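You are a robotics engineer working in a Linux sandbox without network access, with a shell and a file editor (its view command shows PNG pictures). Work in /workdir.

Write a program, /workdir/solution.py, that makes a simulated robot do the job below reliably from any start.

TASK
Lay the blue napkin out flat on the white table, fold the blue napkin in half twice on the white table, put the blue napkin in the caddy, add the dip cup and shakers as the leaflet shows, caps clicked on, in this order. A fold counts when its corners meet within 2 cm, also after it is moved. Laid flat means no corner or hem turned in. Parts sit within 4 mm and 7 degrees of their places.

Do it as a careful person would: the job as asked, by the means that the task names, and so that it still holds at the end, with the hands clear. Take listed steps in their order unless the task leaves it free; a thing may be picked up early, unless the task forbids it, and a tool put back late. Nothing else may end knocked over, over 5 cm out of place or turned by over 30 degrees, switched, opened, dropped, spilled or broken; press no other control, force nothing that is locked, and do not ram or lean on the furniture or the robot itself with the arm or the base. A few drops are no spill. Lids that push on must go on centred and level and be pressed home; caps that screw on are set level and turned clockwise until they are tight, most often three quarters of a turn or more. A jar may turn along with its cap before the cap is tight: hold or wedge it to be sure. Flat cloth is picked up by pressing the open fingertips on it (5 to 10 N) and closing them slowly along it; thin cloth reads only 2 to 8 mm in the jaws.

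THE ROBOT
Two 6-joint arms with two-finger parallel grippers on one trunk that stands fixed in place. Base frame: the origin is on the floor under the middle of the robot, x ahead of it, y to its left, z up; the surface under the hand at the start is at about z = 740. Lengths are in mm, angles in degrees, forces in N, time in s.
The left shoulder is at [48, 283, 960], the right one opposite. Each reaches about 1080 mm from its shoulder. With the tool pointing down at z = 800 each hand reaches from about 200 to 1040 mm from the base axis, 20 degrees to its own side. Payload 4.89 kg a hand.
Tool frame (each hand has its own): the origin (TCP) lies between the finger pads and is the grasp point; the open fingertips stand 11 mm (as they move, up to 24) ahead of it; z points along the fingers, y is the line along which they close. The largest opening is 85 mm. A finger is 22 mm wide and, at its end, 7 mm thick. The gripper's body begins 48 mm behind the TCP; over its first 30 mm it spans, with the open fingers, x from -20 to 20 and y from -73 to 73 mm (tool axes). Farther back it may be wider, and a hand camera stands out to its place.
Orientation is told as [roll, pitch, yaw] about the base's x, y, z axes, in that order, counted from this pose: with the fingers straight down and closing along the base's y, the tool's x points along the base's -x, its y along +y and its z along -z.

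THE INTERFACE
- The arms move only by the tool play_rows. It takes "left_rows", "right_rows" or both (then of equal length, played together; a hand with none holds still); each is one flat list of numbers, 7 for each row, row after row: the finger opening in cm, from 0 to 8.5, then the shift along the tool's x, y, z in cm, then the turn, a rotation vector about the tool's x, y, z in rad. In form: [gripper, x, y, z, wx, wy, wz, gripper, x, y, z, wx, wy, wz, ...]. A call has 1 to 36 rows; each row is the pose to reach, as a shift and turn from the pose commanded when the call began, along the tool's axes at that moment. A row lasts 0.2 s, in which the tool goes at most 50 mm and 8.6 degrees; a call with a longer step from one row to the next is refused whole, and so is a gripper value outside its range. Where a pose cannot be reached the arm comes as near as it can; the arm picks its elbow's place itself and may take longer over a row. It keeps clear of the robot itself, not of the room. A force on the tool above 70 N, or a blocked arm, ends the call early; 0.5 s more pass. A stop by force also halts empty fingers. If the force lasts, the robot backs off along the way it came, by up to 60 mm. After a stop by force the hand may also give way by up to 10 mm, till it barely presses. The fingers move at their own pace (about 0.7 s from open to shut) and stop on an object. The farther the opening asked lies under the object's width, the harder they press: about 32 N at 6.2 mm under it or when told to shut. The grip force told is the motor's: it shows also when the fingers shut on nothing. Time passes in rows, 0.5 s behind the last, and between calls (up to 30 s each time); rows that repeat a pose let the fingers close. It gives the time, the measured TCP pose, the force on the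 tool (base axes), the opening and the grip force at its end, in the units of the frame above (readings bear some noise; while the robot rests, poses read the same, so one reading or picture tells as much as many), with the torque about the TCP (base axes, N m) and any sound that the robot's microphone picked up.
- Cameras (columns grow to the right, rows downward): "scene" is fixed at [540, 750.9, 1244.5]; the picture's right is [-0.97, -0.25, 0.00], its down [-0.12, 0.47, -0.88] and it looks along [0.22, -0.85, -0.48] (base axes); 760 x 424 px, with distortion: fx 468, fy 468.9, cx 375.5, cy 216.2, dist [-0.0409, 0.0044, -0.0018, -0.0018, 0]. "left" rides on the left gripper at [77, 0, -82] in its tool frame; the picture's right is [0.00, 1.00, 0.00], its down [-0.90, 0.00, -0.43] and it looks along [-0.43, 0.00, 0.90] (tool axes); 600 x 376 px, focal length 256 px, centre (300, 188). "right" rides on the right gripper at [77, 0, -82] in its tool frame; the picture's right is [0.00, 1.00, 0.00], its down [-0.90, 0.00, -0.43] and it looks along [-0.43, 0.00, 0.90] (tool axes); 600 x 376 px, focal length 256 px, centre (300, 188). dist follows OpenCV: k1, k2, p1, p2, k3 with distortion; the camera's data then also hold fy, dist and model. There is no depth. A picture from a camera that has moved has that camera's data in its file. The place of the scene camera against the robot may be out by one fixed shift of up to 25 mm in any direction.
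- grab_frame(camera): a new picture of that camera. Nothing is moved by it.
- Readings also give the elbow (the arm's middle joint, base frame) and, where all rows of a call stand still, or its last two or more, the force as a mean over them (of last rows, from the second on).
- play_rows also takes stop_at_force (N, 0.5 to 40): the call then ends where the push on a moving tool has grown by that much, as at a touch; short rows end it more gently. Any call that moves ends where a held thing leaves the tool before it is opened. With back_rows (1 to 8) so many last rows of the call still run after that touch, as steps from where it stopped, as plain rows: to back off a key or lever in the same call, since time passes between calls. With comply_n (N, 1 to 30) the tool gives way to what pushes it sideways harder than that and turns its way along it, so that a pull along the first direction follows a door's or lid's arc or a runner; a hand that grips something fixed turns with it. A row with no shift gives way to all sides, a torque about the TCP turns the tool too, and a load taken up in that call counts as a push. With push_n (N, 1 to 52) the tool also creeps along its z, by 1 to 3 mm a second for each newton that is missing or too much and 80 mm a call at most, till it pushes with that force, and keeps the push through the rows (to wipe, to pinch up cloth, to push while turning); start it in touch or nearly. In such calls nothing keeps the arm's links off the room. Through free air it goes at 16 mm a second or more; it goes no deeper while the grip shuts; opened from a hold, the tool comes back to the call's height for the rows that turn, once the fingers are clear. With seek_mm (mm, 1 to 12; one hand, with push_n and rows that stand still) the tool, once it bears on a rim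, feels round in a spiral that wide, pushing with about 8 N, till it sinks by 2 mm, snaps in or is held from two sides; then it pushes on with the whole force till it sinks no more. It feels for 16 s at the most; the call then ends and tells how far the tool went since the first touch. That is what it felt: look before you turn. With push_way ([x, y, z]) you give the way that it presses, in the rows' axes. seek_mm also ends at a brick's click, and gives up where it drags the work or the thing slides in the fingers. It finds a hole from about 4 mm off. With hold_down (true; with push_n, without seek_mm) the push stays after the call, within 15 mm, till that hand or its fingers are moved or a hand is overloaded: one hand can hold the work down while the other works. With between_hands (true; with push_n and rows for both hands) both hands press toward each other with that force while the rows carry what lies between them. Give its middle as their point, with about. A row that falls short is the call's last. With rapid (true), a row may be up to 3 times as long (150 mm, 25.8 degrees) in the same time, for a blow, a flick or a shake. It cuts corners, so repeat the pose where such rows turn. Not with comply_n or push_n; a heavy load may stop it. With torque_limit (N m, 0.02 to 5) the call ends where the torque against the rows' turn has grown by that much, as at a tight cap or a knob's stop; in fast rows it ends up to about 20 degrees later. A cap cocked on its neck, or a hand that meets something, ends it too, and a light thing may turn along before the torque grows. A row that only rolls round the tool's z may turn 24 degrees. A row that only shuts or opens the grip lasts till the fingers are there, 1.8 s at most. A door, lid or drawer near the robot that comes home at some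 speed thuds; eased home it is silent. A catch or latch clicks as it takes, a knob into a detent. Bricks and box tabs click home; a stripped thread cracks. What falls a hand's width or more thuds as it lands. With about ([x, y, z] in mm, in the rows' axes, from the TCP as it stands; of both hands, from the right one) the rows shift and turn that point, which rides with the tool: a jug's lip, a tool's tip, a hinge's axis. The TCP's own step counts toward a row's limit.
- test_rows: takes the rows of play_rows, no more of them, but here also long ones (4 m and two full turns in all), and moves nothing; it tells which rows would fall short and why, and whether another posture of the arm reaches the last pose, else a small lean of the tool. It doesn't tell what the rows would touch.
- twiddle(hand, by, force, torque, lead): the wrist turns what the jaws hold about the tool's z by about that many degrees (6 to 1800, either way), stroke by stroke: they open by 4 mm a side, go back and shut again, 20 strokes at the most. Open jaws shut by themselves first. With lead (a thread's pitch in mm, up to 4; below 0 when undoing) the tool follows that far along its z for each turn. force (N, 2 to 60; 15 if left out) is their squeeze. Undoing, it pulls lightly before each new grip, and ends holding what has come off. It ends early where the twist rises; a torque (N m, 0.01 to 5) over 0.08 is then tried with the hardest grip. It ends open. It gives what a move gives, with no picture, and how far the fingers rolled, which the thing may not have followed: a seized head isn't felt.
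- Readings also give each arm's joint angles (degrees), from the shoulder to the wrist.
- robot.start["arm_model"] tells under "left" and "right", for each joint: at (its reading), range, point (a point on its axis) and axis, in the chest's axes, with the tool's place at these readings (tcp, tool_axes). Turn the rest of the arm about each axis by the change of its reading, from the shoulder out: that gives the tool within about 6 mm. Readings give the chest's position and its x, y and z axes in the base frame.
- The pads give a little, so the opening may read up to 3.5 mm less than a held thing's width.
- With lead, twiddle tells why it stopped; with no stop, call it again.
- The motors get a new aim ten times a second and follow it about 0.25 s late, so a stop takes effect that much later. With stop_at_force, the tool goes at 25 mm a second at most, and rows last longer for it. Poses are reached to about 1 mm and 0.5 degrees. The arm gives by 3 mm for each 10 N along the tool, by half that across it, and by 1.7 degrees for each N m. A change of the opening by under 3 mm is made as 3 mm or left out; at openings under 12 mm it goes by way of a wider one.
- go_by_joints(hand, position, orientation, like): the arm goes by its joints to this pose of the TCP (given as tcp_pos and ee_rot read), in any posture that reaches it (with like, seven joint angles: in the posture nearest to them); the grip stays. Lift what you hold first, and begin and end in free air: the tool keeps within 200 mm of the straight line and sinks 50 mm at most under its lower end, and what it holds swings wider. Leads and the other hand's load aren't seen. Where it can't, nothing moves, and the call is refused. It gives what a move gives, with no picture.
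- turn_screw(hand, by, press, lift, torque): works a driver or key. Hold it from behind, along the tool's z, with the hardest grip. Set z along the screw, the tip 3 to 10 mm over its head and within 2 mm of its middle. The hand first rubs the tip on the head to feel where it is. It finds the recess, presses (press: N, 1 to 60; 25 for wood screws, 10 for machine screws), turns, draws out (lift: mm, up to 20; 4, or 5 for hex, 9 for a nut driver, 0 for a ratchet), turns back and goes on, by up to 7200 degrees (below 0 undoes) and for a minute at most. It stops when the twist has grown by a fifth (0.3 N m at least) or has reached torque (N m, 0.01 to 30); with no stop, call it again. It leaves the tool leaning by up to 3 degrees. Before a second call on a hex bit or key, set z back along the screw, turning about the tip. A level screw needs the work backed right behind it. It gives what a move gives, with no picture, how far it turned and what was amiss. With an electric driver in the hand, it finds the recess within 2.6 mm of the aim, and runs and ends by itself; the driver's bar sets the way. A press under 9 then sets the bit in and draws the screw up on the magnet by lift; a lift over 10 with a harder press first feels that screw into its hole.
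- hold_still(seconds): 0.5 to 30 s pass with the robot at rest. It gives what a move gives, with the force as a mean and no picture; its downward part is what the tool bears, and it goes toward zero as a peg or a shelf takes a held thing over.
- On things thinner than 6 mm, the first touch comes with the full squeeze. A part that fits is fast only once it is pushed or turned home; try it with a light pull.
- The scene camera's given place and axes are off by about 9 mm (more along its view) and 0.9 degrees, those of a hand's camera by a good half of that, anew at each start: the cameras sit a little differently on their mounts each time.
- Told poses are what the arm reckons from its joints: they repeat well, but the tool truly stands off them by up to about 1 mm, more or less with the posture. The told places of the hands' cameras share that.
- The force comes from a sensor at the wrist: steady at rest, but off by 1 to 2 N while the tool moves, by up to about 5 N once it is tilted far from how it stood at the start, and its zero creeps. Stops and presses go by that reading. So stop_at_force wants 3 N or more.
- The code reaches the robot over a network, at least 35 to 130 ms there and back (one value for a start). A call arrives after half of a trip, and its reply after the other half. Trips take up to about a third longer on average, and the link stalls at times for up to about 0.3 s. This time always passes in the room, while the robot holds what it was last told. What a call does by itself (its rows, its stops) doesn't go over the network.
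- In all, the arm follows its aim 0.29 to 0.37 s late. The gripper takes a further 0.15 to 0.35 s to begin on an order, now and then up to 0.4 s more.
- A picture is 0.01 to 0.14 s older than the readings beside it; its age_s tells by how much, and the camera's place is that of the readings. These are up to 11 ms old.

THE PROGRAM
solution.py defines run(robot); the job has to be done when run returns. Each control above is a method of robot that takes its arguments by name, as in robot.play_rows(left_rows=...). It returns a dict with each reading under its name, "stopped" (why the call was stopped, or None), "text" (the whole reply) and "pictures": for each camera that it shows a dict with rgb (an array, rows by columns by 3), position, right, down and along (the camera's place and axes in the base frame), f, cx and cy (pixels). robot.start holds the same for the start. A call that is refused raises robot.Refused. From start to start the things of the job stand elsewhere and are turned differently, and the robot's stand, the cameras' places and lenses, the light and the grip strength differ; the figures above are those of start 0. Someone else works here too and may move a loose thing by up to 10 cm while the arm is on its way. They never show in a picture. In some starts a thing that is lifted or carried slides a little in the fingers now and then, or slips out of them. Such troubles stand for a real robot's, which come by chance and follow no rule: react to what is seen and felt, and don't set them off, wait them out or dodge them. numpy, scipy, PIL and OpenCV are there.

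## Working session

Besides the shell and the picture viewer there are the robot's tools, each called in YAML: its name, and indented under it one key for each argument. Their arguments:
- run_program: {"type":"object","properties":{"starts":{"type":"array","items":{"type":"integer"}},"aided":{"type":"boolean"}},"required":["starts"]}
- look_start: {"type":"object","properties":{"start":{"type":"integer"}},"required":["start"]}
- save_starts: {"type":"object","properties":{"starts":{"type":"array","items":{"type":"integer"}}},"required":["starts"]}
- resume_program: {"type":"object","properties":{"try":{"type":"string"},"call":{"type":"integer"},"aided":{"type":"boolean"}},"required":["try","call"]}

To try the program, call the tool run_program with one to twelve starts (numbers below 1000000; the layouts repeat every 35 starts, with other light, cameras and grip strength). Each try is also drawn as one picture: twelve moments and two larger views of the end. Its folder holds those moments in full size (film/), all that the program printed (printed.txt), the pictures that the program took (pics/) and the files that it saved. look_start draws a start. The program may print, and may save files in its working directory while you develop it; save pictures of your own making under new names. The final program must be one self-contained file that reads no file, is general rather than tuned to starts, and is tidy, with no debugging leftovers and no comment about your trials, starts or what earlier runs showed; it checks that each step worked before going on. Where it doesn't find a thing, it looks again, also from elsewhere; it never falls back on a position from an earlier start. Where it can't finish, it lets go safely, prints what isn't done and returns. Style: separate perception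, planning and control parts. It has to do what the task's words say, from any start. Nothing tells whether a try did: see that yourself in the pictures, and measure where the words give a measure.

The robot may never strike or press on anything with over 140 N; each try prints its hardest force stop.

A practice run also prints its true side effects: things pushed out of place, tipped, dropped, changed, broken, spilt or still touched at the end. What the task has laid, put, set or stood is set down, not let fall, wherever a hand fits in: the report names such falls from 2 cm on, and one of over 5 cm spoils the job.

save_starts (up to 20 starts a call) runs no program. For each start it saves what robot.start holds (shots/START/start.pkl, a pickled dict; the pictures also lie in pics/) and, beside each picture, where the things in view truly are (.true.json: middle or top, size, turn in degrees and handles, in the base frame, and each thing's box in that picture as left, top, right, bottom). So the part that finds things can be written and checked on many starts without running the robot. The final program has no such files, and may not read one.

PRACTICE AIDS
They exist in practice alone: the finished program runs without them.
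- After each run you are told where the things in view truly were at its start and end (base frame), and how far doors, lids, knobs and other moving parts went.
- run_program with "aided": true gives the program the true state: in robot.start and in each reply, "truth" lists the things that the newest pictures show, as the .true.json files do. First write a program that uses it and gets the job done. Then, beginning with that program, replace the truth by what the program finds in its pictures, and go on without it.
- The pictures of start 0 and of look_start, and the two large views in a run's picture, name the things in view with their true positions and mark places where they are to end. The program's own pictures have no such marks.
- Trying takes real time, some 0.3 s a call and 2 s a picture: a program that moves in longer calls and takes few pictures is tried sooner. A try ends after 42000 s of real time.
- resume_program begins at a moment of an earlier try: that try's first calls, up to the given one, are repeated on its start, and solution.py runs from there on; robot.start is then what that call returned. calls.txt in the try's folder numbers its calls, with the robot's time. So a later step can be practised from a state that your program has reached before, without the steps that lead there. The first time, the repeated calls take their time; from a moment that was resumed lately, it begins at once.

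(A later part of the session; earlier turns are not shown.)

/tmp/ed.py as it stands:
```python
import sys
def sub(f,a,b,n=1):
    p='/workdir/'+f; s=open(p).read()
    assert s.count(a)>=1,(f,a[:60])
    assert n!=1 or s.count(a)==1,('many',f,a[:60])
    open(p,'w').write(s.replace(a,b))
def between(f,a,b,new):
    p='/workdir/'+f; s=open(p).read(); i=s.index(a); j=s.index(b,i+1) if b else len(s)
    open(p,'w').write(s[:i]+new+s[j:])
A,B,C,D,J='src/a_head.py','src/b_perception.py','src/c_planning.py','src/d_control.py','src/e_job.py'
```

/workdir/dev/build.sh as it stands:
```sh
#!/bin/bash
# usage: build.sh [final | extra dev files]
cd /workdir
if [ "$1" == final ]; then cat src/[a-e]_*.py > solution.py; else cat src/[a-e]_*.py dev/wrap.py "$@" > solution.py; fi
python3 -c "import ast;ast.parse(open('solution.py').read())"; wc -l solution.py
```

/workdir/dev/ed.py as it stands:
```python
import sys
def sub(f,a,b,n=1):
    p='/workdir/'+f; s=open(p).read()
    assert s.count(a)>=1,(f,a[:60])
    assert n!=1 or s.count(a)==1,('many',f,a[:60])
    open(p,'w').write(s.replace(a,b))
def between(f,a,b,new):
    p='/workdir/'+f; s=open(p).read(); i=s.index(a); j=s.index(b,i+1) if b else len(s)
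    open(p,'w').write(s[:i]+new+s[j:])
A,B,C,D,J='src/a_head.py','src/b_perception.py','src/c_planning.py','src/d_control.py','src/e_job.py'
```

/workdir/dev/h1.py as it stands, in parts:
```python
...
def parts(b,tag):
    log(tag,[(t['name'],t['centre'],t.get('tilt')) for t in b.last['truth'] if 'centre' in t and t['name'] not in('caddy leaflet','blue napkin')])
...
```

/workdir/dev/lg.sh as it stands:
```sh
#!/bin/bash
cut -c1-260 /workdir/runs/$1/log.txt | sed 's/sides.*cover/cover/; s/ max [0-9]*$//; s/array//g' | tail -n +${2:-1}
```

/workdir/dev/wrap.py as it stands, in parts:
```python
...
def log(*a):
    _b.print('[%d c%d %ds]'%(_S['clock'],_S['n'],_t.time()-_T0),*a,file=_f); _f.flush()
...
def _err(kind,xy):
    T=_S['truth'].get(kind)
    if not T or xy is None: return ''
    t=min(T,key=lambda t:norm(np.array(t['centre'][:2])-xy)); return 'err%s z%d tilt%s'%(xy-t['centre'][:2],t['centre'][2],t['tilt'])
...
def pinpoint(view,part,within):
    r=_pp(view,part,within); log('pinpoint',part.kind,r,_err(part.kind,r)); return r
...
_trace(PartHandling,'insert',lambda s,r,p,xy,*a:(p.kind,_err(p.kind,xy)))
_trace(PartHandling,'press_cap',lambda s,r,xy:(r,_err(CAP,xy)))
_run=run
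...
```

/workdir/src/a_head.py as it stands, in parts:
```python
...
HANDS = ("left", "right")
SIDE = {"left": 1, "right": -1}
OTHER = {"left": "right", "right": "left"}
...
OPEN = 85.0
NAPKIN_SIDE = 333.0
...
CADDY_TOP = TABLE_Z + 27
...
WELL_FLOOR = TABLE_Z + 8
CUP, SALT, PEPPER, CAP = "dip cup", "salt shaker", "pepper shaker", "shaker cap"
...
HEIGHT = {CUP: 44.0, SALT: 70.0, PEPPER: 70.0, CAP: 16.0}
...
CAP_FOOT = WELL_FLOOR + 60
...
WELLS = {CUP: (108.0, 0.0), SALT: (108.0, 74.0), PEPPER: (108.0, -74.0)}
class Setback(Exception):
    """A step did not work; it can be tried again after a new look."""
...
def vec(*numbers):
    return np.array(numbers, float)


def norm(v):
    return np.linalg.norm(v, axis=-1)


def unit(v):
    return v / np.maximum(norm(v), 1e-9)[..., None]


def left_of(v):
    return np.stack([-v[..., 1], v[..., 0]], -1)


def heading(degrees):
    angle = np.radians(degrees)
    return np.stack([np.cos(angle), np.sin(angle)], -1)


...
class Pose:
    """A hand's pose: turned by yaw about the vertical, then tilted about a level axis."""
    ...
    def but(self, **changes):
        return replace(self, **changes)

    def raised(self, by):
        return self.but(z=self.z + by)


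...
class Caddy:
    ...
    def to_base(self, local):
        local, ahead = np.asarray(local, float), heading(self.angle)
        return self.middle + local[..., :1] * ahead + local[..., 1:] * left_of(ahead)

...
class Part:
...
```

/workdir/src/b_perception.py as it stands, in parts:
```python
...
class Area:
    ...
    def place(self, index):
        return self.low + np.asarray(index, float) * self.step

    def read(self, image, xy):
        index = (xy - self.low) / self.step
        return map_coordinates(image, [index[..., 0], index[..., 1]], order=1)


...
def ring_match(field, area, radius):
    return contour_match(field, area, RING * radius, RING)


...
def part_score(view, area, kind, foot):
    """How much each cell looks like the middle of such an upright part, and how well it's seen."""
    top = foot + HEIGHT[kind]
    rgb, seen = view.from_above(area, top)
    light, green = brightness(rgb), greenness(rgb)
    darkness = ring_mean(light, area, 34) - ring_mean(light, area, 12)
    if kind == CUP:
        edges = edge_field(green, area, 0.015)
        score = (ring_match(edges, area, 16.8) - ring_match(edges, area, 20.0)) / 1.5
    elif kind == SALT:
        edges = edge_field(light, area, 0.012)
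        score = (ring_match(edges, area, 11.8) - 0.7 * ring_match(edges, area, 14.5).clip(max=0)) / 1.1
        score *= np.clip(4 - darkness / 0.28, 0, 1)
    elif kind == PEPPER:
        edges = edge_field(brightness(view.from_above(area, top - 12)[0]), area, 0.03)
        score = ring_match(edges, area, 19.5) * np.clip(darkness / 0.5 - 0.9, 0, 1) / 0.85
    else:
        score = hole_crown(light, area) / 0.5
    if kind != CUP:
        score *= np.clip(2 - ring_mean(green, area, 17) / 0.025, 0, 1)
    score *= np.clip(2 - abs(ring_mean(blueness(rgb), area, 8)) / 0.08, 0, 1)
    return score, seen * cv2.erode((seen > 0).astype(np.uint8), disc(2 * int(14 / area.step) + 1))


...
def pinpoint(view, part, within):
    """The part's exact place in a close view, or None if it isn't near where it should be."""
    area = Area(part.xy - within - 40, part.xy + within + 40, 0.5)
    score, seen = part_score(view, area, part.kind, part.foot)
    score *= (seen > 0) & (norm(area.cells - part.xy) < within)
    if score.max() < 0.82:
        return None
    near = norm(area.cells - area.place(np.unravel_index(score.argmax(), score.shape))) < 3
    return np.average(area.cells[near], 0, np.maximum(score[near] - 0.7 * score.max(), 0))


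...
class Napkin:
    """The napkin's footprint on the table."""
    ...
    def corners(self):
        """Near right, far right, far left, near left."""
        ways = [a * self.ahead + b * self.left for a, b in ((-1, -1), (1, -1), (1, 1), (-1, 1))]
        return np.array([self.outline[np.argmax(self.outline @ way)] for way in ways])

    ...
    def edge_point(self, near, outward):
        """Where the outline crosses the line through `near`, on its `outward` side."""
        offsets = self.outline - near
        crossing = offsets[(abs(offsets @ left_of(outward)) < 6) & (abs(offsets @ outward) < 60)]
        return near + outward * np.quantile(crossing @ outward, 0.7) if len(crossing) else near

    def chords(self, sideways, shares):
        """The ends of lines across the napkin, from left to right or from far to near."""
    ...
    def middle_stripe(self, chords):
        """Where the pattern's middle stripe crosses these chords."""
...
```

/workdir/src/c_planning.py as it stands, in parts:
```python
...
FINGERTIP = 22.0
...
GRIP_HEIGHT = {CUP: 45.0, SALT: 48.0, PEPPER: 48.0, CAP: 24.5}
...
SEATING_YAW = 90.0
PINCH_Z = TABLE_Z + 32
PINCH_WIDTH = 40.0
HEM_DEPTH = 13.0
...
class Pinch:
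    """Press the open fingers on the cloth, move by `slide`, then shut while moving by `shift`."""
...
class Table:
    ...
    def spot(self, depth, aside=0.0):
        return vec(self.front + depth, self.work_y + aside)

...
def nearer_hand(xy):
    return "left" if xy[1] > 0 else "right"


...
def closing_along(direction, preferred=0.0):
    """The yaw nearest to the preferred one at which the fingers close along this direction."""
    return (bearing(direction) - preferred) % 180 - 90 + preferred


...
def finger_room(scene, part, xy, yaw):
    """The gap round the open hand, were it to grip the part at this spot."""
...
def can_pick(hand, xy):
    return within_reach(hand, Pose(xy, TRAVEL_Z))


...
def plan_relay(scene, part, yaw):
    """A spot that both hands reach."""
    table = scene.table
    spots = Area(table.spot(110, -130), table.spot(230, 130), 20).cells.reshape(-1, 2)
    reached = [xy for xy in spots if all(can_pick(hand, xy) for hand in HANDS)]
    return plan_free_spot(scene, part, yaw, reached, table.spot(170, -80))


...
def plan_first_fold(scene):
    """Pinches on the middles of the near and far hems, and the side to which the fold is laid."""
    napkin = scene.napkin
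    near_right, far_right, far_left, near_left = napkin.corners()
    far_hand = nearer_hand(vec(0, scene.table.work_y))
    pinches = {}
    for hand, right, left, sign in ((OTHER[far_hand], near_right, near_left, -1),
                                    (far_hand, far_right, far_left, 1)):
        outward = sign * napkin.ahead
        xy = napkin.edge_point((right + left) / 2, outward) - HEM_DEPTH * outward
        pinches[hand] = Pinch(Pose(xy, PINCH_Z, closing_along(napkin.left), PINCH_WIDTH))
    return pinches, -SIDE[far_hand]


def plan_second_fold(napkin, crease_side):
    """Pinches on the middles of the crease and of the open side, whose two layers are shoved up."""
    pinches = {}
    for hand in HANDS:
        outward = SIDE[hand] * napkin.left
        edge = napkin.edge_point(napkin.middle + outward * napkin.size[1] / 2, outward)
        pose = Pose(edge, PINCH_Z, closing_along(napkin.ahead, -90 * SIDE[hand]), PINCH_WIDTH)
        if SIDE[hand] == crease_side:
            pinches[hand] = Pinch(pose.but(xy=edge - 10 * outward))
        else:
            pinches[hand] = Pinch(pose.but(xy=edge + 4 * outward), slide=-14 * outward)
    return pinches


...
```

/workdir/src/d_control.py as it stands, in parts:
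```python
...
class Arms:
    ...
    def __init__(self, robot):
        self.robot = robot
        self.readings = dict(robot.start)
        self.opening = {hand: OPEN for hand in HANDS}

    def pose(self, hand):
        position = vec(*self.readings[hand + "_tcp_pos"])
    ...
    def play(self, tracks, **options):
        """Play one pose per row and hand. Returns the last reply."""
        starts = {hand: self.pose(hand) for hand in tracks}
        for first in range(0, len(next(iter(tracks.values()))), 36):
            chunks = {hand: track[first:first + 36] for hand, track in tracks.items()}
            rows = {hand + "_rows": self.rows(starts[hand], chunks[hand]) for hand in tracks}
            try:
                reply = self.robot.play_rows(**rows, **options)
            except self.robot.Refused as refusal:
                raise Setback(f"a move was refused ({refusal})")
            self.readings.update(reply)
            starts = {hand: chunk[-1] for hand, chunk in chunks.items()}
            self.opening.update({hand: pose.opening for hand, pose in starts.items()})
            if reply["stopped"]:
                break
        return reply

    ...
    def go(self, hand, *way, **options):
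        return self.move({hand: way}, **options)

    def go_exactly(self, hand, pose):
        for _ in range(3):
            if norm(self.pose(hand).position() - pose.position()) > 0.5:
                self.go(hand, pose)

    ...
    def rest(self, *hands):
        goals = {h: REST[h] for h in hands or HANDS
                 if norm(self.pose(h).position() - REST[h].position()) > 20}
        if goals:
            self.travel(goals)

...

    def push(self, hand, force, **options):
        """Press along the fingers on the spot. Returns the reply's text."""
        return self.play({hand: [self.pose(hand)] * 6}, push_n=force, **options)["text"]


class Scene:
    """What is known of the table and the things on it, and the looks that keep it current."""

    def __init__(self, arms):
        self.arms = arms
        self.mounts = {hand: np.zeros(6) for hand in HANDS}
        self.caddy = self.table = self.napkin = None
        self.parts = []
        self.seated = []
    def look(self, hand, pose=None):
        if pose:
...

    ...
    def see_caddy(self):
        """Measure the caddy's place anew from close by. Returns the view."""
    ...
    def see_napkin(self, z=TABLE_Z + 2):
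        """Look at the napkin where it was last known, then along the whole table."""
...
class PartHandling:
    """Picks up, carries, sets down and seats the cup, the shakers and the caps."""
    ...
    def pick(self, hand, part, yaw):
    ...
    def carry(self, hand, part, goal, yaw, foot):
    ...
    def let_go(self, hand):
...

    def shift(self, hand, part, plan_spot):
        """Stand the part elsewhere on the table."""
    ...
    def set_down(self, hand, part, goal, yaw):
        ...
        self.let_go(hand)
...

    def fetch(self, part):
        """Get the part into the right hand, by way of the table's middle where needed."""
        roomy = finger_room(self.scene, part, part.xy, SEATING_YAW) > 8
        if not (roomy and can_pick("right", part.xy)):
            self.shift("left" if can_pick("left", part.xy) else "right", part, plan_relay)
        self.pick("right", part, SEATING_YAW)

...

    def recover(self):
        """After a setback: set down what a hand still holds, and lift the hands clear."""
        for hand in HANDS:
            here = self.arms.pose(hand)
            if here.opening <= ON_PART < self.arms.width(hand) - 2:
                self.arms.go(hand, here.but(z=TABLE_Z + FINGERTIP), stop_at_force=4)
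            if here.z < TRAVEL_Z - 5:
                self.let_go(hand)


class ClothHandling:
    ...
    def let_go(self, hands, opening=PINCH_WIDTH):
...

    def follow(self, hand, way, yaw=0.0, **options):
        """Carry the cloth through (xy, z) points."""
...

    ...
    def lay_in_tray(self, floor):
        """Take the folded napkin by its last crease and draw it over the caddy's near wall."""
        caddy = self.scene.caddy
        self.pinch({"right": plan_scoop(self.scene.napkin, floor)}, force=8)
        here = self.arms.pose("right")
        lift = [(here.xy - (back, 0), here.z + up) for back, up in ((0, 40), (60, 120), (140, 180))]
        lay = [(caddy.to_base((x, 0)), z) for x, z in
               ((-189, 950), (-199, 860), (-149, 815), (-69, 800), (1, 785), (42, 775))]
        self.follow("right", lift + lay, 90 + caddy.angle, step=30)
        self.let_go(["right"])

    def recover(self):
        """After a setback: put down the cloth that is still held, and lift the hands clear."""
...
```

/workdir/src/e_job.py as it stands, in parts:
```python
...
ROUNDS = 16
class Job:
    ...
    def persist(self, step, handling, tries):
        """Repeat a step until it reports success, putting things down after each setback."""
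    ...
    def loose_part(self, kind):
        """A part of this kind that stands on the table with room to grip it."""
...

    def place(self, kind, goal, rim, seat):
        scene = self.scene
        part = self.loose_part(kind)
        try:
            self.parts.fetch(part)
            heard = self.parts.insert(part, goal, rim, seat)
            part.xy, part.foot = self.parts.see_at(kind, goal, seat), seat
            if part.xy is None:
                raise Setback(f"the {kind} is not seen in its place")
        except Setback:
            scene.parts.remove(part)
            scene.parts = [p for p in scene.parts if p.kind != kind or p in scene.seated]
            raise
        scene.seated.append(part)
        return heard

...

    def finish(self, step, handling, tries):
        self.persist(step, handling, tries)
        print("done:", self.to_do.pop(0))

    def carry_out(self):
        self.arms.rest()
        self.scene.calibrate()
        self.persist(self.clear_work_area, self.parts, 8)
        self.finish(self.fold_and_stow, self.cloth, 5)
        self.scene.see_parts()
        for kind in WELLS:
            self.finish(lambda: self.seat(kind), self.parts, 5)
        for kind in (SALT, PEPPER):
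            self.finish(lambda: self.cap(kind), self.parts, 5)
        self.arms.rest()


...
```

```bash
cd /workdir && cat dev/t2.py && python3 - <<'E'
exec(open('/workdir/dev/ed.py').read())
sub(B,"np.clip(darkness / 0.5 - 0.9, 0, 1)","np.clip(darkness / 0.5 - 0.7, 0, 1)")
E
time python3 dev/t2.py 2>&1 | tail -40; dev/lg.sh 026_start105 | tail -42 | head -36
```

```text
import pickle,glob,time
exec(open('/workdir/src/a_head.py').read()+open('/workdir/src/b_perception.py').read())
np.set_printoptions(precision=0,suppress=True,linewidth=220)
M=pickle.load(open('dev/mounts.pkl','rb')); Z=np.zeros(6)
L=lambda f: pickle.load(open(f,'rb'))
for s in M:
    PL=[L(f'runs/023_start{s}/l{i}.pkl') for i in range(6)]; VL=[View('left',p,M[s]) for p in PL]
    TT=[t for p in PL for t in p['truth']]; ty=[t for t in TT if t['name']=='white table'][0]['top'][1]; nap=np.array([t for t in TT if t['name']=='blue napkin'][0]['centre'][:2])
    T={(t['name'],tuple(t['centre'][:2])) for t in TT if t['name'] in HEIGHT}
    area=Area((520,ty),(1000,ty+600)); o=''; o2=''
    for k in HEIGHT:
        mp=part_map(VL,area,k,740); bg=mp.copy(); o+=' | '+k[:4]; cross=0
        for n,c in T:
            near=norm(area.cells-c)<34; bg[near]=0
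            if n==k: o+=' %.2f'%mp[near].max()
            else: cross=max(cross,mp[near].max())
        p=area.place(np.unravel_index(bg.argmax(),bg.shape)); o+=' x%.2f bg %.2f nap%d'%(cross,bg.max(),norm(p-nap))
    for i in range(5):
        p=L(f'runs/007_start{s}/part{i}.pkl'); v=View('left',p,M[s])
        t=min([t for t in p['truth'] if t['name'] in HEIGHT],key=lambda t:norm(v.project(np.array(t['centre']))-[300,190])); c=np.array(t['centre'][:2])
        a=Area(c-70,c+70,.5); near=norm(a.cells-c)<25
        o2+=' %s'%t['name'][:2]+','.join(('*' if k==t['name'] else '')+'%.0f'%(10*part_map([v],a,k,740)[near].max()) for k in HEIGHT)
    print(s,o,'||',o2)
1  | dip  0.94 x0.15 bg 0.16 nap78 | salt 1.35 x0.60 bg 0.52 nap118 | pepp 1.05 x0.31 bg 0.15 nap147 | shak 1.24 1.24 x0.32 bg 0.51 nap154 ||  sa1,*13,0,8 pe3,6,*10,3 di*13,11,3,3 sh1,5,0,*15 sh1,5,0,*14
2  | dip  0.94 x0.12 bg 0.13 nap94 | salt 1.05 x0.89 bg 0.62 nap253 | pepp 1.00 x0.13 bg 0.29 nap267 | shak 1.14 1.40 x0.30 bg 0.37 nap189 ||  sa1,*11,0,4 pe2,6,*12,4 di*12,6,3,4 sh1,6,0,*17 sh1,6,0,*16
3  | dip  1.08 x0.18 bg 0.20 nap64 | salt 1.35 x0.74 bg 0.49 nap131 | pepp 1.11 x0.44 bg 0.35 nap334 | shak 0.80 1.12 x0.45 bg 0.50 nap363 ||  sa1,*14,0,6 pe3,6,*11,8 di*13,7,4,6 sh2,4,0,*15 sh1,4,0,*15
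4  | dip  1.13 x0.16 bg 0.18 nap73 | salt 1.27 x0.64 bg 0.62 nap199 | pepp 1.05 x0.19 bg 0.20 nap165 | shak 1.27 0.57 x0.55 bg 0.60 nap267 ||  sa1,*11,0,5 pe2,6,*11,3 di*13,6,1,5 sh1,5,0,*17 sh1,6,0,*10
5  | dip  0.72 x0.11 bg 0.18 nap73 | salt 1.18 x0.71 bg 0.62 nap239 | pepp 0.99 x0.21 bg 0.24 nap246 | shak 1.35 1.27 x0.25 bg 0.29 nap67 ||  sa1,*14,0,5 pe1,6,*11,3 di*12,6,1,3 sh1,6,0,*17 sh1,6,0,*17
7  | dip  1.05 x0.19 bg 0.21 nap66 | salt 1.23 x0.68 bg 0.54 nap102 | pepp 1.11 x0.28 bg 0.13 nap217 | shak 1.28 0.94 x0.59 bg 0.53 nap192 ||  sa2,*11,0,4 pe2,6,*12,8 di*13,5,4,4 sh1,6,0,*17 sh1,5,0,*18
8  | dip  1.14 x0.18 bg 0.17 nap80 | salt 1.21 x0.88 bg 0.54 nap251 | pepp 0.78 x0.14 bg 0.15 nap211 | shak 1.35 1.27 x0.32 bg 0.40 nap245 ||  sa1,*11,0,7 pe2,6,*11,5 di*12,5,4,4 sh1,5,0,*16 sh1,5,0,*17
9  | dip  1.09 x0.14 bg 0.15 nap93 | salt 1.40 x0.59 bg 0.60 nap198 | pepp 1.11 x0.19 bg 0.19 nap202 | shak 1.44 1.53 x0.25 bg 0.34 nap273 ||  sa1,*15,0,6 pe2,6,*11,5 di*13,6,3,6 sh1,7,0,*17 sh1,6,0,*17
13  | dip  0.92 x0.15 bg 0.19 nap77 | salt 1.12 x0.77 bg 0.61 nap147 | pepp 1.09 x0.14 bg 0.55 nap156 | shak 0.55 1.09 x0.37 bg 0.46 nap284 ||  sa1,*13,0,4 pe2,6,*11,6 di*12,6,3,5 sh1,5,0,*16 sh1,5,0,*15
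14  | dip  0.98 x0.12 bg 0.15 nap78 | salt 1.09 x0.67 bg 0.55 nap279 | pepp 1.00 x0.15 bg 0.21 nap150 | shak 1.17 1.03 x0.36 bg 0.64 nap193 ||  sa1,*14,0,6 pe2,6,*11,5 di*12,6,3,3 sh1,6,0,*17 sh1,7,0,*17
19  | dip  1.12 x0.14 bg 0.16 nap65 | salt 1.41 x0.64 bg 0.63 nap291 | pepp 1.01 x0.16 bg 0.36 nap141 | shak 1.30 1.39 x0.28 bg 0.34 nap69 ||  sa1,*15,0,4 pe2,6,*10,6 di*13,7,4,5 sh1,6,0,*17 sh1,6,0,*16
24  | dip  1.16 x0.11 bg 0.19 nap57 | salt 1.39 x0.51 bg 0.59 nap254 | pepp 1.13 x0.14 bg 0.14 nap294 | shak 1.44 1.17 x0.30 bg 0.31 nap52 ||  sa2,*14,0,8 pe2,6,*11,5 di*13,7,3,3 sh1,5,0,*18 sh1,6,0,*17
[380 c182 880s] see_caddy [ 688.7 -365.1] -0.38
[389 c186 907s] pinch ('right', ([733.6, -21. ]), 88, 2.4)
[401 c190 968s] lay_in_tray
[405 c192 972s] napkin [ 664.6 -355.7] size [173.4 167.7] ang -2 cover 0.243 TRUE open 0.25 top 784 K [[575, -407, 746], [594, -424, 749], [578, -430, 759], [594, -430, 750]] near [26, 6, 18, 6]
[405 c192 972s] >> done: the napkin folded in the caddy
[420 c205 991s] see_parts True 567.9080328591817 [('sha', 546, 390), ('sal', 705, 341), ('dip', 655, 426), ('sha', 610, 313), ('pep', 833, 334)]
[429 c207 997s] see_caddy [ 693.2 -365.1] -0.53
[433 c210 1001s] pinpoint dip cup [655.3 426.4] err[0.3 0.4] z762 tilt0
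[451 c217 1017s] set_down left dip cup [672.7 -97.1] -15 err[-1.3  0.9] z762 tilt0
[459 c220 1023s] pinpoint dip cup [674.2 -98.2] err[ 0.2 -0.2] z762 tilt0
[478 c230 1041s] insert dip cup err[ 0.2 -0.1] z770 tilt0
[480 c232 1042s] pinpoint dip cup [ 801.6 -366.5] err[ 0.6 -0.5] z770 tilt0
[480 c232 1042s] >> done: the dip cup seated
[483 c234 1045s] see_caddy [ 693.5 -365. ] -0.56
[489 c237 1050s] pinpoint salt shaker [705.9 340.6] err[-0.1 -0.4] z775 tilt0
[507 c245 1065s] set_down left salt shaker [672.7 -97.1] 0 err[-0.3 -0.1] z775 tilt0
[514 c248 1071s] pinpoint salt shaker None 
[516 c250 1072s] pinpoint salt shaker None 
[516 c250 1072s] >> trying again: the salt shaker is no longer where it was seen
[522 c254 1077s] see_caddy [ 693.1 -364.8] -0.53
[557 c279 1126s] see_parts True 567.9080328591817 [('dip', 801, -366), ('sha', 546, 390), ('sal', 672, -96), ('sha', 610, 312), ('pep', 833, 334)]
[577 c282 1139s] pinpoint salt shaker None 
[578 c284 1140s] pinpoint salt shaker None 
[578 c284 1140s] >> trying again: the salt shaker is no longer where it was seen
[585 c288 1145s] see_caddy [ 693.3 -364.9] -0.53
[618 c313 1191s] see_parts True 567.9080328591817 [('dip', 801, -366), ('sal', 672, -96), ('sha', 547, 390), ('pep', 833, 333), ('sha', 610, 312)]
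[638 c316 1203s] pinpoint salt shaker None 
[639 c318 1204s] pinpoint salt shaker None 
[639 c318 1204s] >> trying again: the salt shaker is no longer where it was seen
[646 c322 1209s] see_caddy [ 693.3 -364.9] -0.56
[678 c347 1251s] see_parts True 567.9080328591817 [('dip', 801, -366), ('sal', 672, -96), ('sha', 546, 390), ('sha', 610, 313), ('pep', 833, 334)]
[696 c350 1261s] pinpoint salt shaker None 
[698 c352 1263s] pinpoint salt shaker None 
[698 c352 1263s] >> trying again: the salt shaker is no longer where it was seen
[704 c356 1267s] see_caddy [ 693.2 -364.7] -0.55
[736 c381 1308s] see_parts True 567.9080328591817 [('dip', 801, -366), ('sha', 610, 313), ('sal', 672, -96), ('sha', 547, 390), ('pep', 833, 334)]
real	1m7.092s
user	1m6.694s
sys	0m2.953s
```

```bash
cd /workdir && python3 - <<'E'
exec(open('/workdir/dev/ed.py').read())
sub(B,'''        score = (ring_match(edges, area, 11.8) - 0.7 * ring_match(edges, area, 14.5).clip(max=0)) / 1.1
        score *= np.clip(4 - darkness / 0.28, 0, 1)
''','''        score = ring_match(edges, area, 11.8) - 0.7 * ring_match(edges, area, 14.5).clip(max=0)
        score *= np.clip(4 - darkness / 0.28, 0, 1) / 1.3
''')
sub(B,"    if score.max() < 0.82:","    if score.max() < 0.7:")
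between(C,"    near_right, far_right, far_left, near_left = napkin.corners()\n    far_hand","def plan_second_fold",'''    stripe = napkin.middle_stripe(napkin.chords(True, np.linspace(0.12, 0.88, 6)))
    middle, ahead = stripe.mean(0), unit(stripe[3:].mean(0) - stripe[:3].mean(0))
    far_hand = nearer_hand(vec(0, scene.table.work_y))
    pinches = {}
    for hand, outward in ((OTHER[far_hand], -ahead), (far_hand, ahead)):
        xy = napkin.edge_point(middle + outward * NAPKIN_SIDE / 2, outward) - HEM_DEPTH * outward
        pinches[hand] = Pinch(Pose(xy, PINCH_Z, closing_along(left_of(ahead)), PINCH_WIDTH))
    return pinches, -SIDE[far_hand]


''')
sub(D,'''(1, 785), (42, 775))]
        self.follow("right", lift + lay, 90 + caddy.angle, step=30)
        self.let_go(["right"])''','''(1, 785), (38, 775))]
        self.follow("right", lift + lay, 90 + caddy.angle, step=30)
        self.let_go(["right"], 26)''')
# sounds
sub(D,'''        self.opening = {hand: OPEN for hand in HANDS}
''','''        self.opening = {hand: OPEN for hand in HANDS}
        self.snaps_heard = 0
''')
sub(D,'''            self.readings.update(reply)
''','''            self.readings.update(reply)
            self.snaps_heard += "snap" in reply["text"]
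''')
between(D,"    def push(self, hand, force","class Scene:",'''    def push(self, hand, force, **options):
        """Press along the fingers on the spot."""
        self.play({hand: [self.pose(hand)] * 6}, push_n=force, **options)


''')
between(D,"    def fetch(self, part):","    def recover(self):",'''    def bring_near(self, part):
        """Stand the part in the table's middle, unless the right hand can take it where it is."""
        roomy = finger_room(self.scene, part, part.xy, SEATING_YAW) > 8
        if not (roomy and can_pick("right", part.xy)):
            self.shift("left" if can_pick("left", part.xy) else "right", part, plan_relay)

    def insert(self, part, xy, rim, seat):
        """Lower the part past the rim on to its seat, feeling for the way in if it catches."""
        arms = self.arms
        self.pick("right", part, SEATING_YAW)
        above = self.carry("right", part, xy, SEATING_YAW, rim + 9)
        arms.go_exactly("right", above)

        def gap():
            return arms.pose("right").z - GRIP_HEIGHT[part.kind] - seat

        if arms.go("right", above.raised(seat - rim - 14), stop_at_force=4) and gap() > 3.5:
            arms.push("right", 10, seek_mm=5)
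        part.xy = xy
        if not -4 < gap() < 0.6 * (rim - seat):
            arms.go("right", arms.pose("right").but(z=above.z))
            self.set_down("right", part, plan_relay(self.scene, part, SEATING_YAW), SEATING_YAW)
            raise Setback(f"the {part.kind} did not go in")
        self.let_go("right")
        part.foot = seat

    def see_at(self, kind, xy, foot):
        """The exact place of such a part, if it sits at this spot and height."""
        for back in (0, 30):
            above = Pose(xy - back * heading(SEATING_YAW), foot + HEIGHT[kind] + 70, SEATING_YAW)
            seen = pinpoint(self.scene.look("right", above), Part(kind, xy, foot), 8)
            if seen is not None and norm(seen - xy) < 4:
                return seen
        return None

    def press_cap(self, xy):
        """Press the cap home with the shut fingertips."""
        above = Pose(xy, CAP_FOOT + HEIGHT[CAP] + FINGERTIP + 14, SEATING_YAW, 0)
        self.arms.go("right", *[above.raised(20)] * 4, above)
        self.arms.go("right", above.raised(-20), stop_at_force=5)
        self.arms.push("right", 52)
        self.arms.go("right", self.arms.pose("right").raised(40))

''')
between(J,"    def place(self, kind, goal","    def finish",'''    def place(self, kind, well, rim, seat):
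        """Set a part of this kind on its seat in or over the well, and see that it sits there."""
        scene = self.scene
        part = self.loose_part(kind)
        try:
            self.parts.bring_near(part)
            scene.see_caddy()
            self.parts.insert(part, scene.caddy.to_base(well), rim, seat)
            scene.see_caddy()
            part.xy = self.parts.see_at(kind, scene.caddy.to_base(well), seat)
            if part.xy is None:
                raise Setback(f"the {kind} is not seen in its place")
        except Setback:
            scene.parts = [p for p in scene.parts if p.kind != kind or p in scene.seated]
            raise
        scene.seated.append(part)
        return True

    def click_on(self, well, snaps_before):
        """Press the cap over this well home, unless it has snapped already."""
        if self.arms.snaps_heard == snaps_before:
            self.scene.see_caddy()
            cap = self.parts.see_at(CAP, self.scene.caddy.to_base(well), CAP_FOOT)
            if cap is None:
                raise Setback("the cap is not seen on its shaker")
            self.parts.press_cap(cap)
        return self.arms.snaps_heard > snaps_before

''')
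between(J,"        for kind in WELLS:\n            self.finish","        self.arms.rest()\n\n\ndef run",'''        for kind, well in WELLS.items():
            self.finish(lambda: self.place(kind, well, CADDY_TOP, WELL_FLOOR), self.parts, 5)
        for kind in (SALT, PEPPER):
            snaps, neck = self.arms.snaps_heard, WELL_FLOOR + HEIGHT[kind]
            self.persist(lambda: self.place(CAP, WELLS[kind], neck, CAP_FOOT), self.parts, 5)
            self.finish(lambda: self.click_on(WELLS[kind], snaps), self.parts, 3)
''')
sub('dev/wrap.py',"(r,_err(CAP,xy))","(s.arms.snaps_heard,_err(CAP,xy))")
E
cat > dev/v2.py <<'E'
def variant(key):
    global HEM_INSET,ROUNDS
    HEM_INSET=(22.,30.)[key%2]; log('variant',HEM_INSET); ROUNDS=9
_p=Job.persist
def _pers(s,step,h,tries):
    if step==s.fold_and_stow:
        try: return _p(s,step,h,1)
        except GiveUp as e:
            log('>> NAPKIN FAILED',e); s.scene.see_napkin(); return
    return _p(s,step,h,tries)
Job.persist=_pers
_fr=Napkin.fills_rectangle
def _fr2(s,*a):
    log('   fills',_fr(s,*a),'across',norm(np.diff(s.chords(True,(.06,.25,.5,.75,.94)),axis=1))[:,0],'along',norm(np.diff(s.chords(False,(.1,.5,.9)),axis=1))[:,0]); return True
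Napkin.fills_rectangle=_fr2
_sa=PartHandling.see_at
def _sa2(s,kind,xy,foot):
    r=_sa(s,kind,xy,foot)
    if r is None: log('>> UNSEEN',kind)
    return xy if r is None else r
PartHandling.see_at=_sa2
E
dev/build.sh dev/v2.py; grep -h "heard" runs/*/log.txt runs/*/printed.txt 2>/dev/null | sed 's/.*heard/heard/' | cut -c1-80 | sort | uniq -c
```

```text
1757 solution.py
      1 heard: snap
```

run_program:
  starts: [100,101,103,106,107,108,110,111,114]
  aided: true

```text
start 100: the program ran to its end; ended at 871 s after 413 calls; force stops 0; side effects: none; picture: runs/031_start100/film.png
truly, at the start (base frame, mm): blue napkin middle [856.0, 215.0, 757.0], its own corners [[769.0, 270.0, 741.0], [764.0, 172.0, 749.0], [953.0, 227.0, 741.0], [931.0, 311.0, 741.0]], 23% lying open; white table top [820.0, -55.0, 740.0], turned 0.0 degrees; caddy top [657.0, -365.0, 745.0], turned -90.0 degrees; salt shaker middle [676.0, 42.0, 775.0], turned -88.0 degrees; pepper shaker middle [656.0, 410.0, 775.0], turned -115.0 degrees; dip cup middle [564.0, 221.0, 762.0], turned 8.0 degrees; shaker cap middle [714.0, 309.0, 748.0], turned 143.0 degrees; shaker cap middle [612.0, 140.0, 748.0], turned 12.0 degrees; caddy middle [689.0, -365.0, 754.0], turned -90.0 degrees; caddy leaflet middle [975.0, -102.0, 873.0], turned -82.0 degrees
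truly, at the end (base frame, mm): blue napkin middle [625.0, -362.0, 755.0], its own corners [[560.0, -466.0, 750.0], [516.0, -327.0, 775.0], [512.0, -273.0, 741.0], [559.0, -455.0, 746.0]], 31% lying open; white table top [820.0, -55.0, 740.0], turned 0.0 degrees; caddy top [657.0, -365.0, 745.0], turned -90.0 degrees; salt shaker middle [797.0, -291.0, 783.0], turned -82.0 degrees; pepper shaker middle [797.0, -440.0, 783.0], turned -115.0 degrees; dip cup middle [797.0, -365.0, 770.0], turned 7.0 degrees; shaker cap middle [797.0, -291.0, 816.0], turned 143.0 degrees; shaker cap middle [797.0, -440.0, 816.0], turned 13.0 degrees; caddy middle [689.0, -365.0, 754.0], turned -90.0 degrees
trying again: the napkin is not inside the tray
done: the napkin folded in the caddy
done: the dip cup seated
done: the salt shaker seated
done: the pepper shaker seated
trying again: a hand fell short of its way
done: the cap on the salt shaker
trying again: a hand fell short of its way
done: the cap on the pepper shaker

start 101: the program ran to its end; ended at 739 s after 346 calls; force stops 0; side effects: none; picture: runs/031_start101/film.png
truly, at the start (base frame, mm): blue napkin middle [849.0, 117.0, 756.0], its own corners [[755.0, 172.0, 741.0], [761.0, 80.0, 756.0], [922.0, 51.0, 741.0], [872.0, 218.0, 741.0]], 26% lying open; white table top [820.0, -155.0, 740.0], turned 0.0 degrees; caddy top [657.0, -465.0, 745.0], turned -90.0 degrees; salt shaker middle [695.0, 255.0, 775.0], turned -107.0 degrees; pepper shaker middle [687.0, 183.0, 775.0], turned 160.0 degrees; dip cup middle [695.0, -22.0, 762.0], turned -18.0 degrees; shaker cap middle [574.0, 228.0, 748.0], turned 27.0 degrees; shaker cap middle [640.0, 91.0, 748.0], turned -9.0 degrees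; caddy middle [689.0, -465.0, 754.0], turned -90.0 degrees
truly, at the end (base frame, mm): blue napkin middle [677.0, -150.0, 741.0], its own corners [[500.0, -297.0, 746.0], [527.0, 19.0, 741.0], [850.0, 6.0, 752.0], [826.0, -324.0, 751.0]], 96% lying open; white table top [820.0, -155.0, 740.0], turned 0.0 degrees; caddy top [650.0, -465.0, 745.0], turned -91.0 degrees; salt shaker middle [792.0, -393.0, 783.0], turned -107.0 degrees; pepper shaker middle [790.0, -541.0, 783.0], turned 159.0 degrees; dip cup middle [790.0, -466.0, 770.0], turned -12.0 degrees; shaker cap middle [792.0, -393.0, 816.0], turned 16.0 degrees; shaker cap middle [790.0, -541.0, 816.0], turned -9.0 degrees; caddy middle [682.0, -465.0, 754.0], turned -91.0 degrees
trying again: the right hand pinched no cloth
done: the napkin folded in the caddy
done: the dip cup seated
done: the salt shaker seated
done: the pepper shaker seated
trying again: a hand fell short of its way
done: the cap on the salt shaker
trying again: a hand fell short of its way
done: the cap on the pepper shaker

start 103: the program ran to its end; ended at 745 s after 367 calls; force stops 0; side effects: none; picture: runs/031_start103/film.png
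truly, at the start (base frame, mm): blue napkin middle [853.0, 256.0, 759.0], its own corners [[758.0, 303.0, 741.0], [763.0, 209.0, 747.0], [891.0, 307.0, 773.0], [908.0, 357.0, 741.0]], 19% lying open; white table top [820.0, -55.0, 740.0], turned 0.0 degrees; caddy top [657.0, -365.0, 745.0], turned -90.0 degrees; salt shaker middle [569.0, 280.0, 775.0], turned 154.0 degrees; pepper shaker middle [745.0, 329.0, 775.0], turned -38.0 degrees; dip cup middle [653.0, 452.0, 762.0], turned 21.0 degrees; shaker cap middle [561.0, 101.0, 748.0], turned 101.0 degrees; shaker cap middle [666.0, 188.0, 748.0], turned 103.0 degrees; caddy middle [689.0, -365.0, 754.0], turned -90.0 degrees; caddy leaflet middle [987.0, -107.0, 873.0], turned -87.0 degrees
truly, at the end (base frame, mm): blue napkin middle [655.0, -365.0, 748.0], its own corners [[574.0, -441.0, 746.0], [576.0, -444.0, 753.0], [573.0, -446.0, 755.0], [572.0, -436.0, 745.0]], 25% lying open; white table top [820.0, -55.0, 740.0], turned 0.0 degrees; caddy top [657.0, -365.0, 745.0], turned -90.0 degrees; salt shaker middle [796.0, -291.0, 783.0], turned 154.0 degrees; pepper shaker middle [797.0, -440.0, 783.0], turned -38.0 degrees; dip cup middle [797.0, -365.0, 770.0], turned 21.0 degrees; shaker cap middle [797.0, -440.0, 816.0], turned 100.0 degrees; shaker cap middle [796.0, -291.0, 816.0], turned 103.0 degrees; caddy middle [689.0, -365.0, 754.0], turned -90.0 degrees
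done: the napkin folded in the caddy
done: the dip cup seated
done: the salt shaker seated
done: the pepper shaker seated
done: the cap on the salt shaker
trying again: a hand fell short of its way
done: the cap on the pepper shaker

start 106: the program ran to its end; ended at 859 s after 400 calls; force stops 0; side effects: none; picture: runs/031_start106/film.png
truly, at the start (base frame, mm): blue napkin middle [853.0, 216.0, 759.0], its own corners [[776.0, 277.0, 741.0], [765.0, 182.0, 750.0], [962.0, 191.0, 740.0], [926.0, 299.0, 741.0]], 26% lying open; white table top [820.0, -55.0, 740.0], turned 0.0 degrees; caddy top [657.0, -365.0, 745.0], turned -90.0 degrees; salt shaker middle [682.0, 108.0, 775.0], turned 131.0 degrees; pepper shaker middle [728.0, 316.0, 775.0], turned 37.0 degrees; dip cup middle [650.0, 433.0, 762.0], turned -139.0 degrees; shaker cap middle [815.0, 425.0, 748.0], turned 132.0 degrees; shaker cap middle [568.0, 144.0, 748.0], turned 160.0 degrees; caddy middle [689.0, -365.0, 754.0], turned -90.0 degrees
truly, at the end (base frame, mm): blue napkin middle [641.0, -364.0, 750.0], its own corners [[526.0, -388.0, 781.0], [532.0, -384.0, 785.0], [581.0, -461.0, 753.0], [576.0, -451.0, 746.0]], 29% lying open; white table top [820.0, -55.0, 740.0], turned 0.0 degrees; caddy top [658.0, -366.0, 745.0], turned -91.0 degrees; salt shaker middle [801.0, -296.0, 783.0], turned 154.0 degrees; pepper shaker middle [796.0, -443.0, 783.0], turned 52.0 degrees; dip cup middle [798.0, -371.0, 770.0], turned -139.0 degrees; shaker cap middle [796.0, -443.0, 816.0], turned 130.0 degrees; shaker cap middle [801.0, -296.0, 816.0], turned 157.0 degrees; caddy middle [690.0, -367.0, 754.0], turned -91.0 degrees
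trying again: the napkin is not inside the tray
done: the napkin folded in the caddy
done: the dip cup seated
done: the salt shaker seated
done: the pepper shaker seated
trying again: a hand fell short of its way
done: the cap on the salt shaker
trying again: a hand fell short of its way
done: the cap on the pepper shaker

start 107: the program ran to its end; ended at 879 s after 413 calls; force stops 0; side effects: none; picture: runs/031_start107/film.png
truly, at the start (base frame, mm): blue napkin middle [868.0, 221.0, 757.0], its own corners [[763.0, 277.0, 741.0], [793.0, 165.0, 759.0], [965.0, 184.0, 741.0], [921.0, 322.0, 741.0]], 23% lying open; white table top [820.0, -55.0, 740.0], turned 0.0 degrees; caddy top [657.0, -365.0, 745.0], turned -90.0 degrees; salt shaker middle [717.0, 418.0, 775.0], turned -77.0 degrees; pepper shaker middle [587.0, 121.0, 775.0], turned 119.0 degrees; dip cup middle [563.0, 305.0, 762.0], turned -79.0 degrees; shaker cap middle [681.0, 334.0, 748.0], turned 22.0 degrees; shaker cap middle [766.0, 302.0, 748.0], turned 172.0 degrees; caddy middle [689.0, -365.0, 754.0], turned -90.0 degrees; caddy leaflet middle [962.0, -108.0, 873.0], turned -90.0 degrees
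truly, at the end (base frame, mm): blue napkin middle [654.0, -365.0, 748.0], its own corners [[570.0, -444.0, 750.0], [575.0, -439.0, 748.0], [577.0, -450.0, 747.0], [574.0, -440.0, 746.0]], 25% lying open; white table top [820.0, -55.0, 740.0], turned 0.0 degrees; caddy top [657.0, -365.0, 745.0], turned -90.0 degrees; salt shaker middle [797.0, -291.0, 783.0], turned -69.0 degrees; pepper shaker middle [798.0, -440.0, 783.0], turned 108.0 degrees; dip cup middle [797.0, -365.0, 770.0], turned -79.0 degrees; shaker cap middle [798.0, -440.0, 816.0], turned 12.0 degrees; shaker cap middle [797.0, -291.0, 816.0], turned 172.0 degrees; caddy middle [689.0, -365.0, 754.0], turned -90.0 degrees
done: the napkin folded in the caddy
done: the dip cup seated
done: the salt shaker seated
trying again: the pepper shaker is not in the fingers
done: the pepper shaker seated
trying again: a hand fell short of its way
done: the cap on the salt shaker
trying again: a hand fell short of its way
done: the cap on the pepper shaker

start 108: the program ran to its end; ended at 856 s after 401 calls; force stops 0; side effects: none; picture: runs/031_start108/film.png
truly, at the start (base frame, mm): blue napkin middle [796.0, 136.0, 757.0], its own corners [[706.0, 178.0, 741.0], [705.0, 79.0, 752.0], [851.0, 62.0, 741.0], [832.0, 231.0, 741.0]], 25% lying open; white table top [820.0, -105.0, 740.0], turned 0.0 degrees; caddy top [657.0, -415.0, 745.0], turned -90.0 degrees; salt shaker middle [846.0, 278.0, 775.0], turned 5.0 degrees; pepper shaker middle [553.0, 413.0, 775.0], turned 178.0 degrees; dip cup middle [670.0, 398.0, 762.0], turned -56.0 degrees; shaker cap middle [578.0, 220.0, 748.0], turned -108.0 degrees; shaker cap middle [607.0, 93.0, 748.0], turned 56.0 degrees
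truly, at the end (base frame, mm): blue napkin middle [624.0, -397.0, 758.0], its own corners [[521.0, -279.0, 741.0], [520.0, -313.0, 776.0], [580.0, -523.0, 773.0], [580.0, -514.0, 746.0]], 29% lying open; white table top [820.0, -105.0, 740.0], turned 0.0 degrees; caddy top [658.0, -413.0, 745.0], turned -90.0 degrees; salt shaker middle [798.0, -338.0, 783.0], turned 27.0 degrees; pepper shaker middle [798.0, -486.0, 783.0], turned 178.0 degrees; dip cup middle [799.0, -411.0, 770.0], turned -19.0 degrees; shaker cap middle [798.0, -338.0, 816.0], turned -119.0 degrees; shaker cap middle [798.0, -486.0, 816.0], turned 62.0 degrees; caddy middle [690.0, -412.0, 754.0], turned -90.0 degrees
trying again: the napkin is not inside the tray
done: the napkin folded in the caddy
trying again: the dip cup is not in the fingers
done: the dip cup seated
done: the salt shaker seated
done: the pepper shaker seated
trying again: a hand fell short of its way
done: the cap on the salt shaker
trying again: a hand fell short of its way
done: the cap on the pepper shaker

start 110: the program ran to its end; ended at 840 s after 409 calls; force stops 0; side effects: none; picture: runs/031_start110/film.png
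truly, at the start (base frame, mm): blue napkin middle [845.0, 195.0, 759.0], its own corners [[778.0, 222.0, 741.0], [757.0, 139.0, 755.0], [910.0, 252.0, 776.0], [819.0, 252.0, 741.0]], 20% lying open; white table top [820.0, -105.0, 740.0], turned 0.0 degrees; caddy top [657.0, -415.0, 745.0], turned -90.0 degrees; salt shaker middle [585.0, 295.0, 775.0], turned 124.0 degrees; pepper shaker middle [657.0, 178.0, 775.0], turned 159.0 degrees; dip cup middle [568.0, 129.0, 762.0], turned 31.0 degrees; shaker cap middle [746.0, 319.0, 748.0], turned 68.0 degrees; shaker cap middle [668.0, 301.0, 748.0], turned -167.0 degrees; caddy leaflet middle [954.0, -236.0, 873.0], turned -93.0 degrees; caddy middle [689.0, -415.0, 754.0], turned -90.0 degrees
truly, at the end (base frame, mm): blue napkin middle [655.0, -417.0, 749.0], its own corners [[577.0, -494.0, 746.0], [577.0, -493.0, 753.0], [566.0, -490.0, 748.0], [564.0, -481.0, 747.0]], 25% lying open; white table top [820.0, -105.0, 740.0], turned 0.0 degrees; caddy top [657.0, -415.0, 745.0], turned -90.0 degrees; salt shaker middle [798.0, -340.0, 783.0], turned 144.0 degrees; pepper shaker middle [797.0, -490.0, 783.0], turned 160.0 degrees; dip cup middle [797.0, -415.0, 770.0], turned 36.0 degrees; shaker cap middle [797.0, -490.0, 816.0], turned 68.0 degrees; shaker cap middle [798.0, -340.0, 816.0], turned -168.0 degrees; caddy middle [689.0, -415.0, 754.0], turned -90.0 degrees
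trying again: the left hand pinched no cloth
done: the napkin folded in the caddy
trying again: the dip cup is not in the fingers
done: the dip cup seated
done: the salt shaker seated
done: the pepper shaker seated
trying again: a hand fell short of its way
done: the cap on the salt shaker
trying again: a hand fell short of its way
done: the cap on the pepper shaker

start 111: the program ran to its end; ended at 777 s after 373 calls; force stops 0; side effects: none; picture: runs/031_start111/film.png
truly, at the start (base frame, mm): blue napkin middle [883.0, 245.0, 757.0], its own corners [[799.0, 280.0, 741.0], [804.0, 189.0, 755.0], [992.0, 223.0, 741.0], [925.0, 349.0, 741.0]], 23% lying open; white table top [820.0, -55.0, 740.0], turned 0.0 degrees; caddy top [657.0, -365.0, 745.0], turned -90.0 degrees; salt shaker middle [640.0, 305.0, 775.0], turned 58.0 degrees; pepper shaker middle [625.0, 385.0, 775.0], turned 33.0 degrees; dip cup middle [728.0, 316.0, 762.0], turned 123.0 degrees; shaker cap middle [590.0, 135.0, 748.0], turned -1.0 degrees; shaker cap middle [760.0, 431.0, 748.0], turned -66.0 degrees; caddy middle [689.0, -365.0, 754.0], turned -90.0 degrees
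truly, at the end (base frame, mm): blue napkin middle [656.0, -367.0, 748.0], its own corners [[576.0, -443.0, 762.0], [580.0, -436.0, 747.0], [579.0, -451.0, 748.0], [577.0, -442.0, 746.0]], 25% lying open; white table top [820.0, -55.0, 740.0], turned 0.0 degrees; caddy top [657.0, -365.0, 745.0], turned -90.0 degrees; salt shaker middle [798.0, -292.0, 783.0], turned 59.0 degrees; pepper shaker middle [798.0, -440.0, 783.0], turned 32.0 degrees; dip cup middle [797.0, -366.0, 770.0], turned 123.0 degrees; shaker cap middle [798.0, -292.0, 816.0], turned -5.0 degrees; shaker cap middle [798.0, -440.0, 816.0], turned -65.0 degrees; caddy middle [689.0, -365.0, 754.0], turned -90.0 degrees
done: the napkin folded in the caddy
done: the dip cup seated
done: the salt shaker seated
done: the pepper shaker seated
trying again: the shaker cap is not in the fingers
trying again: a hand fell short of its way
done: the cap on the salt shaker
trying again: a hand fell short of its way
done: the cap on the pepper shaker

start 114: the program ran to its end; ended at 977 s after 477 calls; force stops 0; side effects: none; picture: runs/031_start114/film.png
truly, at the start (base frame, mm): blue napkin middle [872.0, 252.0, 757.0], its own corners [[769.0, 263.0, 741.0], [804.0, 175.0, 751.0], [955.0, 195.0, 741.0], [871.0, 359.0, 741.0]], 24% lying open; white table top [820.0, -55.0, 740.0], turned 0.0 degrees; caddy top [657.0, -365.0, 745.0], turned -90.0 degrees; salt shaker middle [578.0, 218.0, 775.0], turned 131.0 degrees; pepper shaker middle [590.0, 370.0, 775.0], turned -38.0 degrees; dip cup middle [658.0, 217.0, 762.0], turned 77.0 degrees; shaker cap middle [680.0, 24.0, 748.0], turned 15.0 degrees; shaker cap middle [698.0, 353.0, 748.0], turned 104.0 degrees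; caddy middle [689.0, -365.0, 754.0], turned -90.0 degrees
truly, at the end (base frame, mm): blue napkin middle [652.0, -372.0, 748.0], its own corners [[573.0, -444.0, 761.0], [576.0, -447.0, 748.0], [578.0, -460.0, 746.0], [576.0, -454.0, 746.0]], 26% lying open; caddy top [657.0, -365.0, 745.0], turned -90.0 degrees; salt shaker middle [798.0, -291.0, 783.0], turned 129.0 degrees; pepper shaker middle [797.0, -440.0, 783.0], turned -38.0 degrees; dip cup middle [797.0, -365.0, 770.0], turned 77.0 degrees; shaker cap middle [797.0, -440.0, 816.0], turned 15.0 degrees; shaker cap middle [798.0, -291.0, 816.0], turned 104.0 degrees; caddy middle [689.0, -365.0, 754.0], turned -90.0 degrees
done: the napkin folded in the caddy
done: the dip cup seated
trying again: the salt shaker is not in the fingers
done: the salt shaker seated
done: the pepper shaker seated
trying again: the shaker cap did not go in
trying again: a hand fell short of its way
done: the cap on the salt shaker
trying again: a hand fell short of its way
done: the cap on the pepper shaker
```

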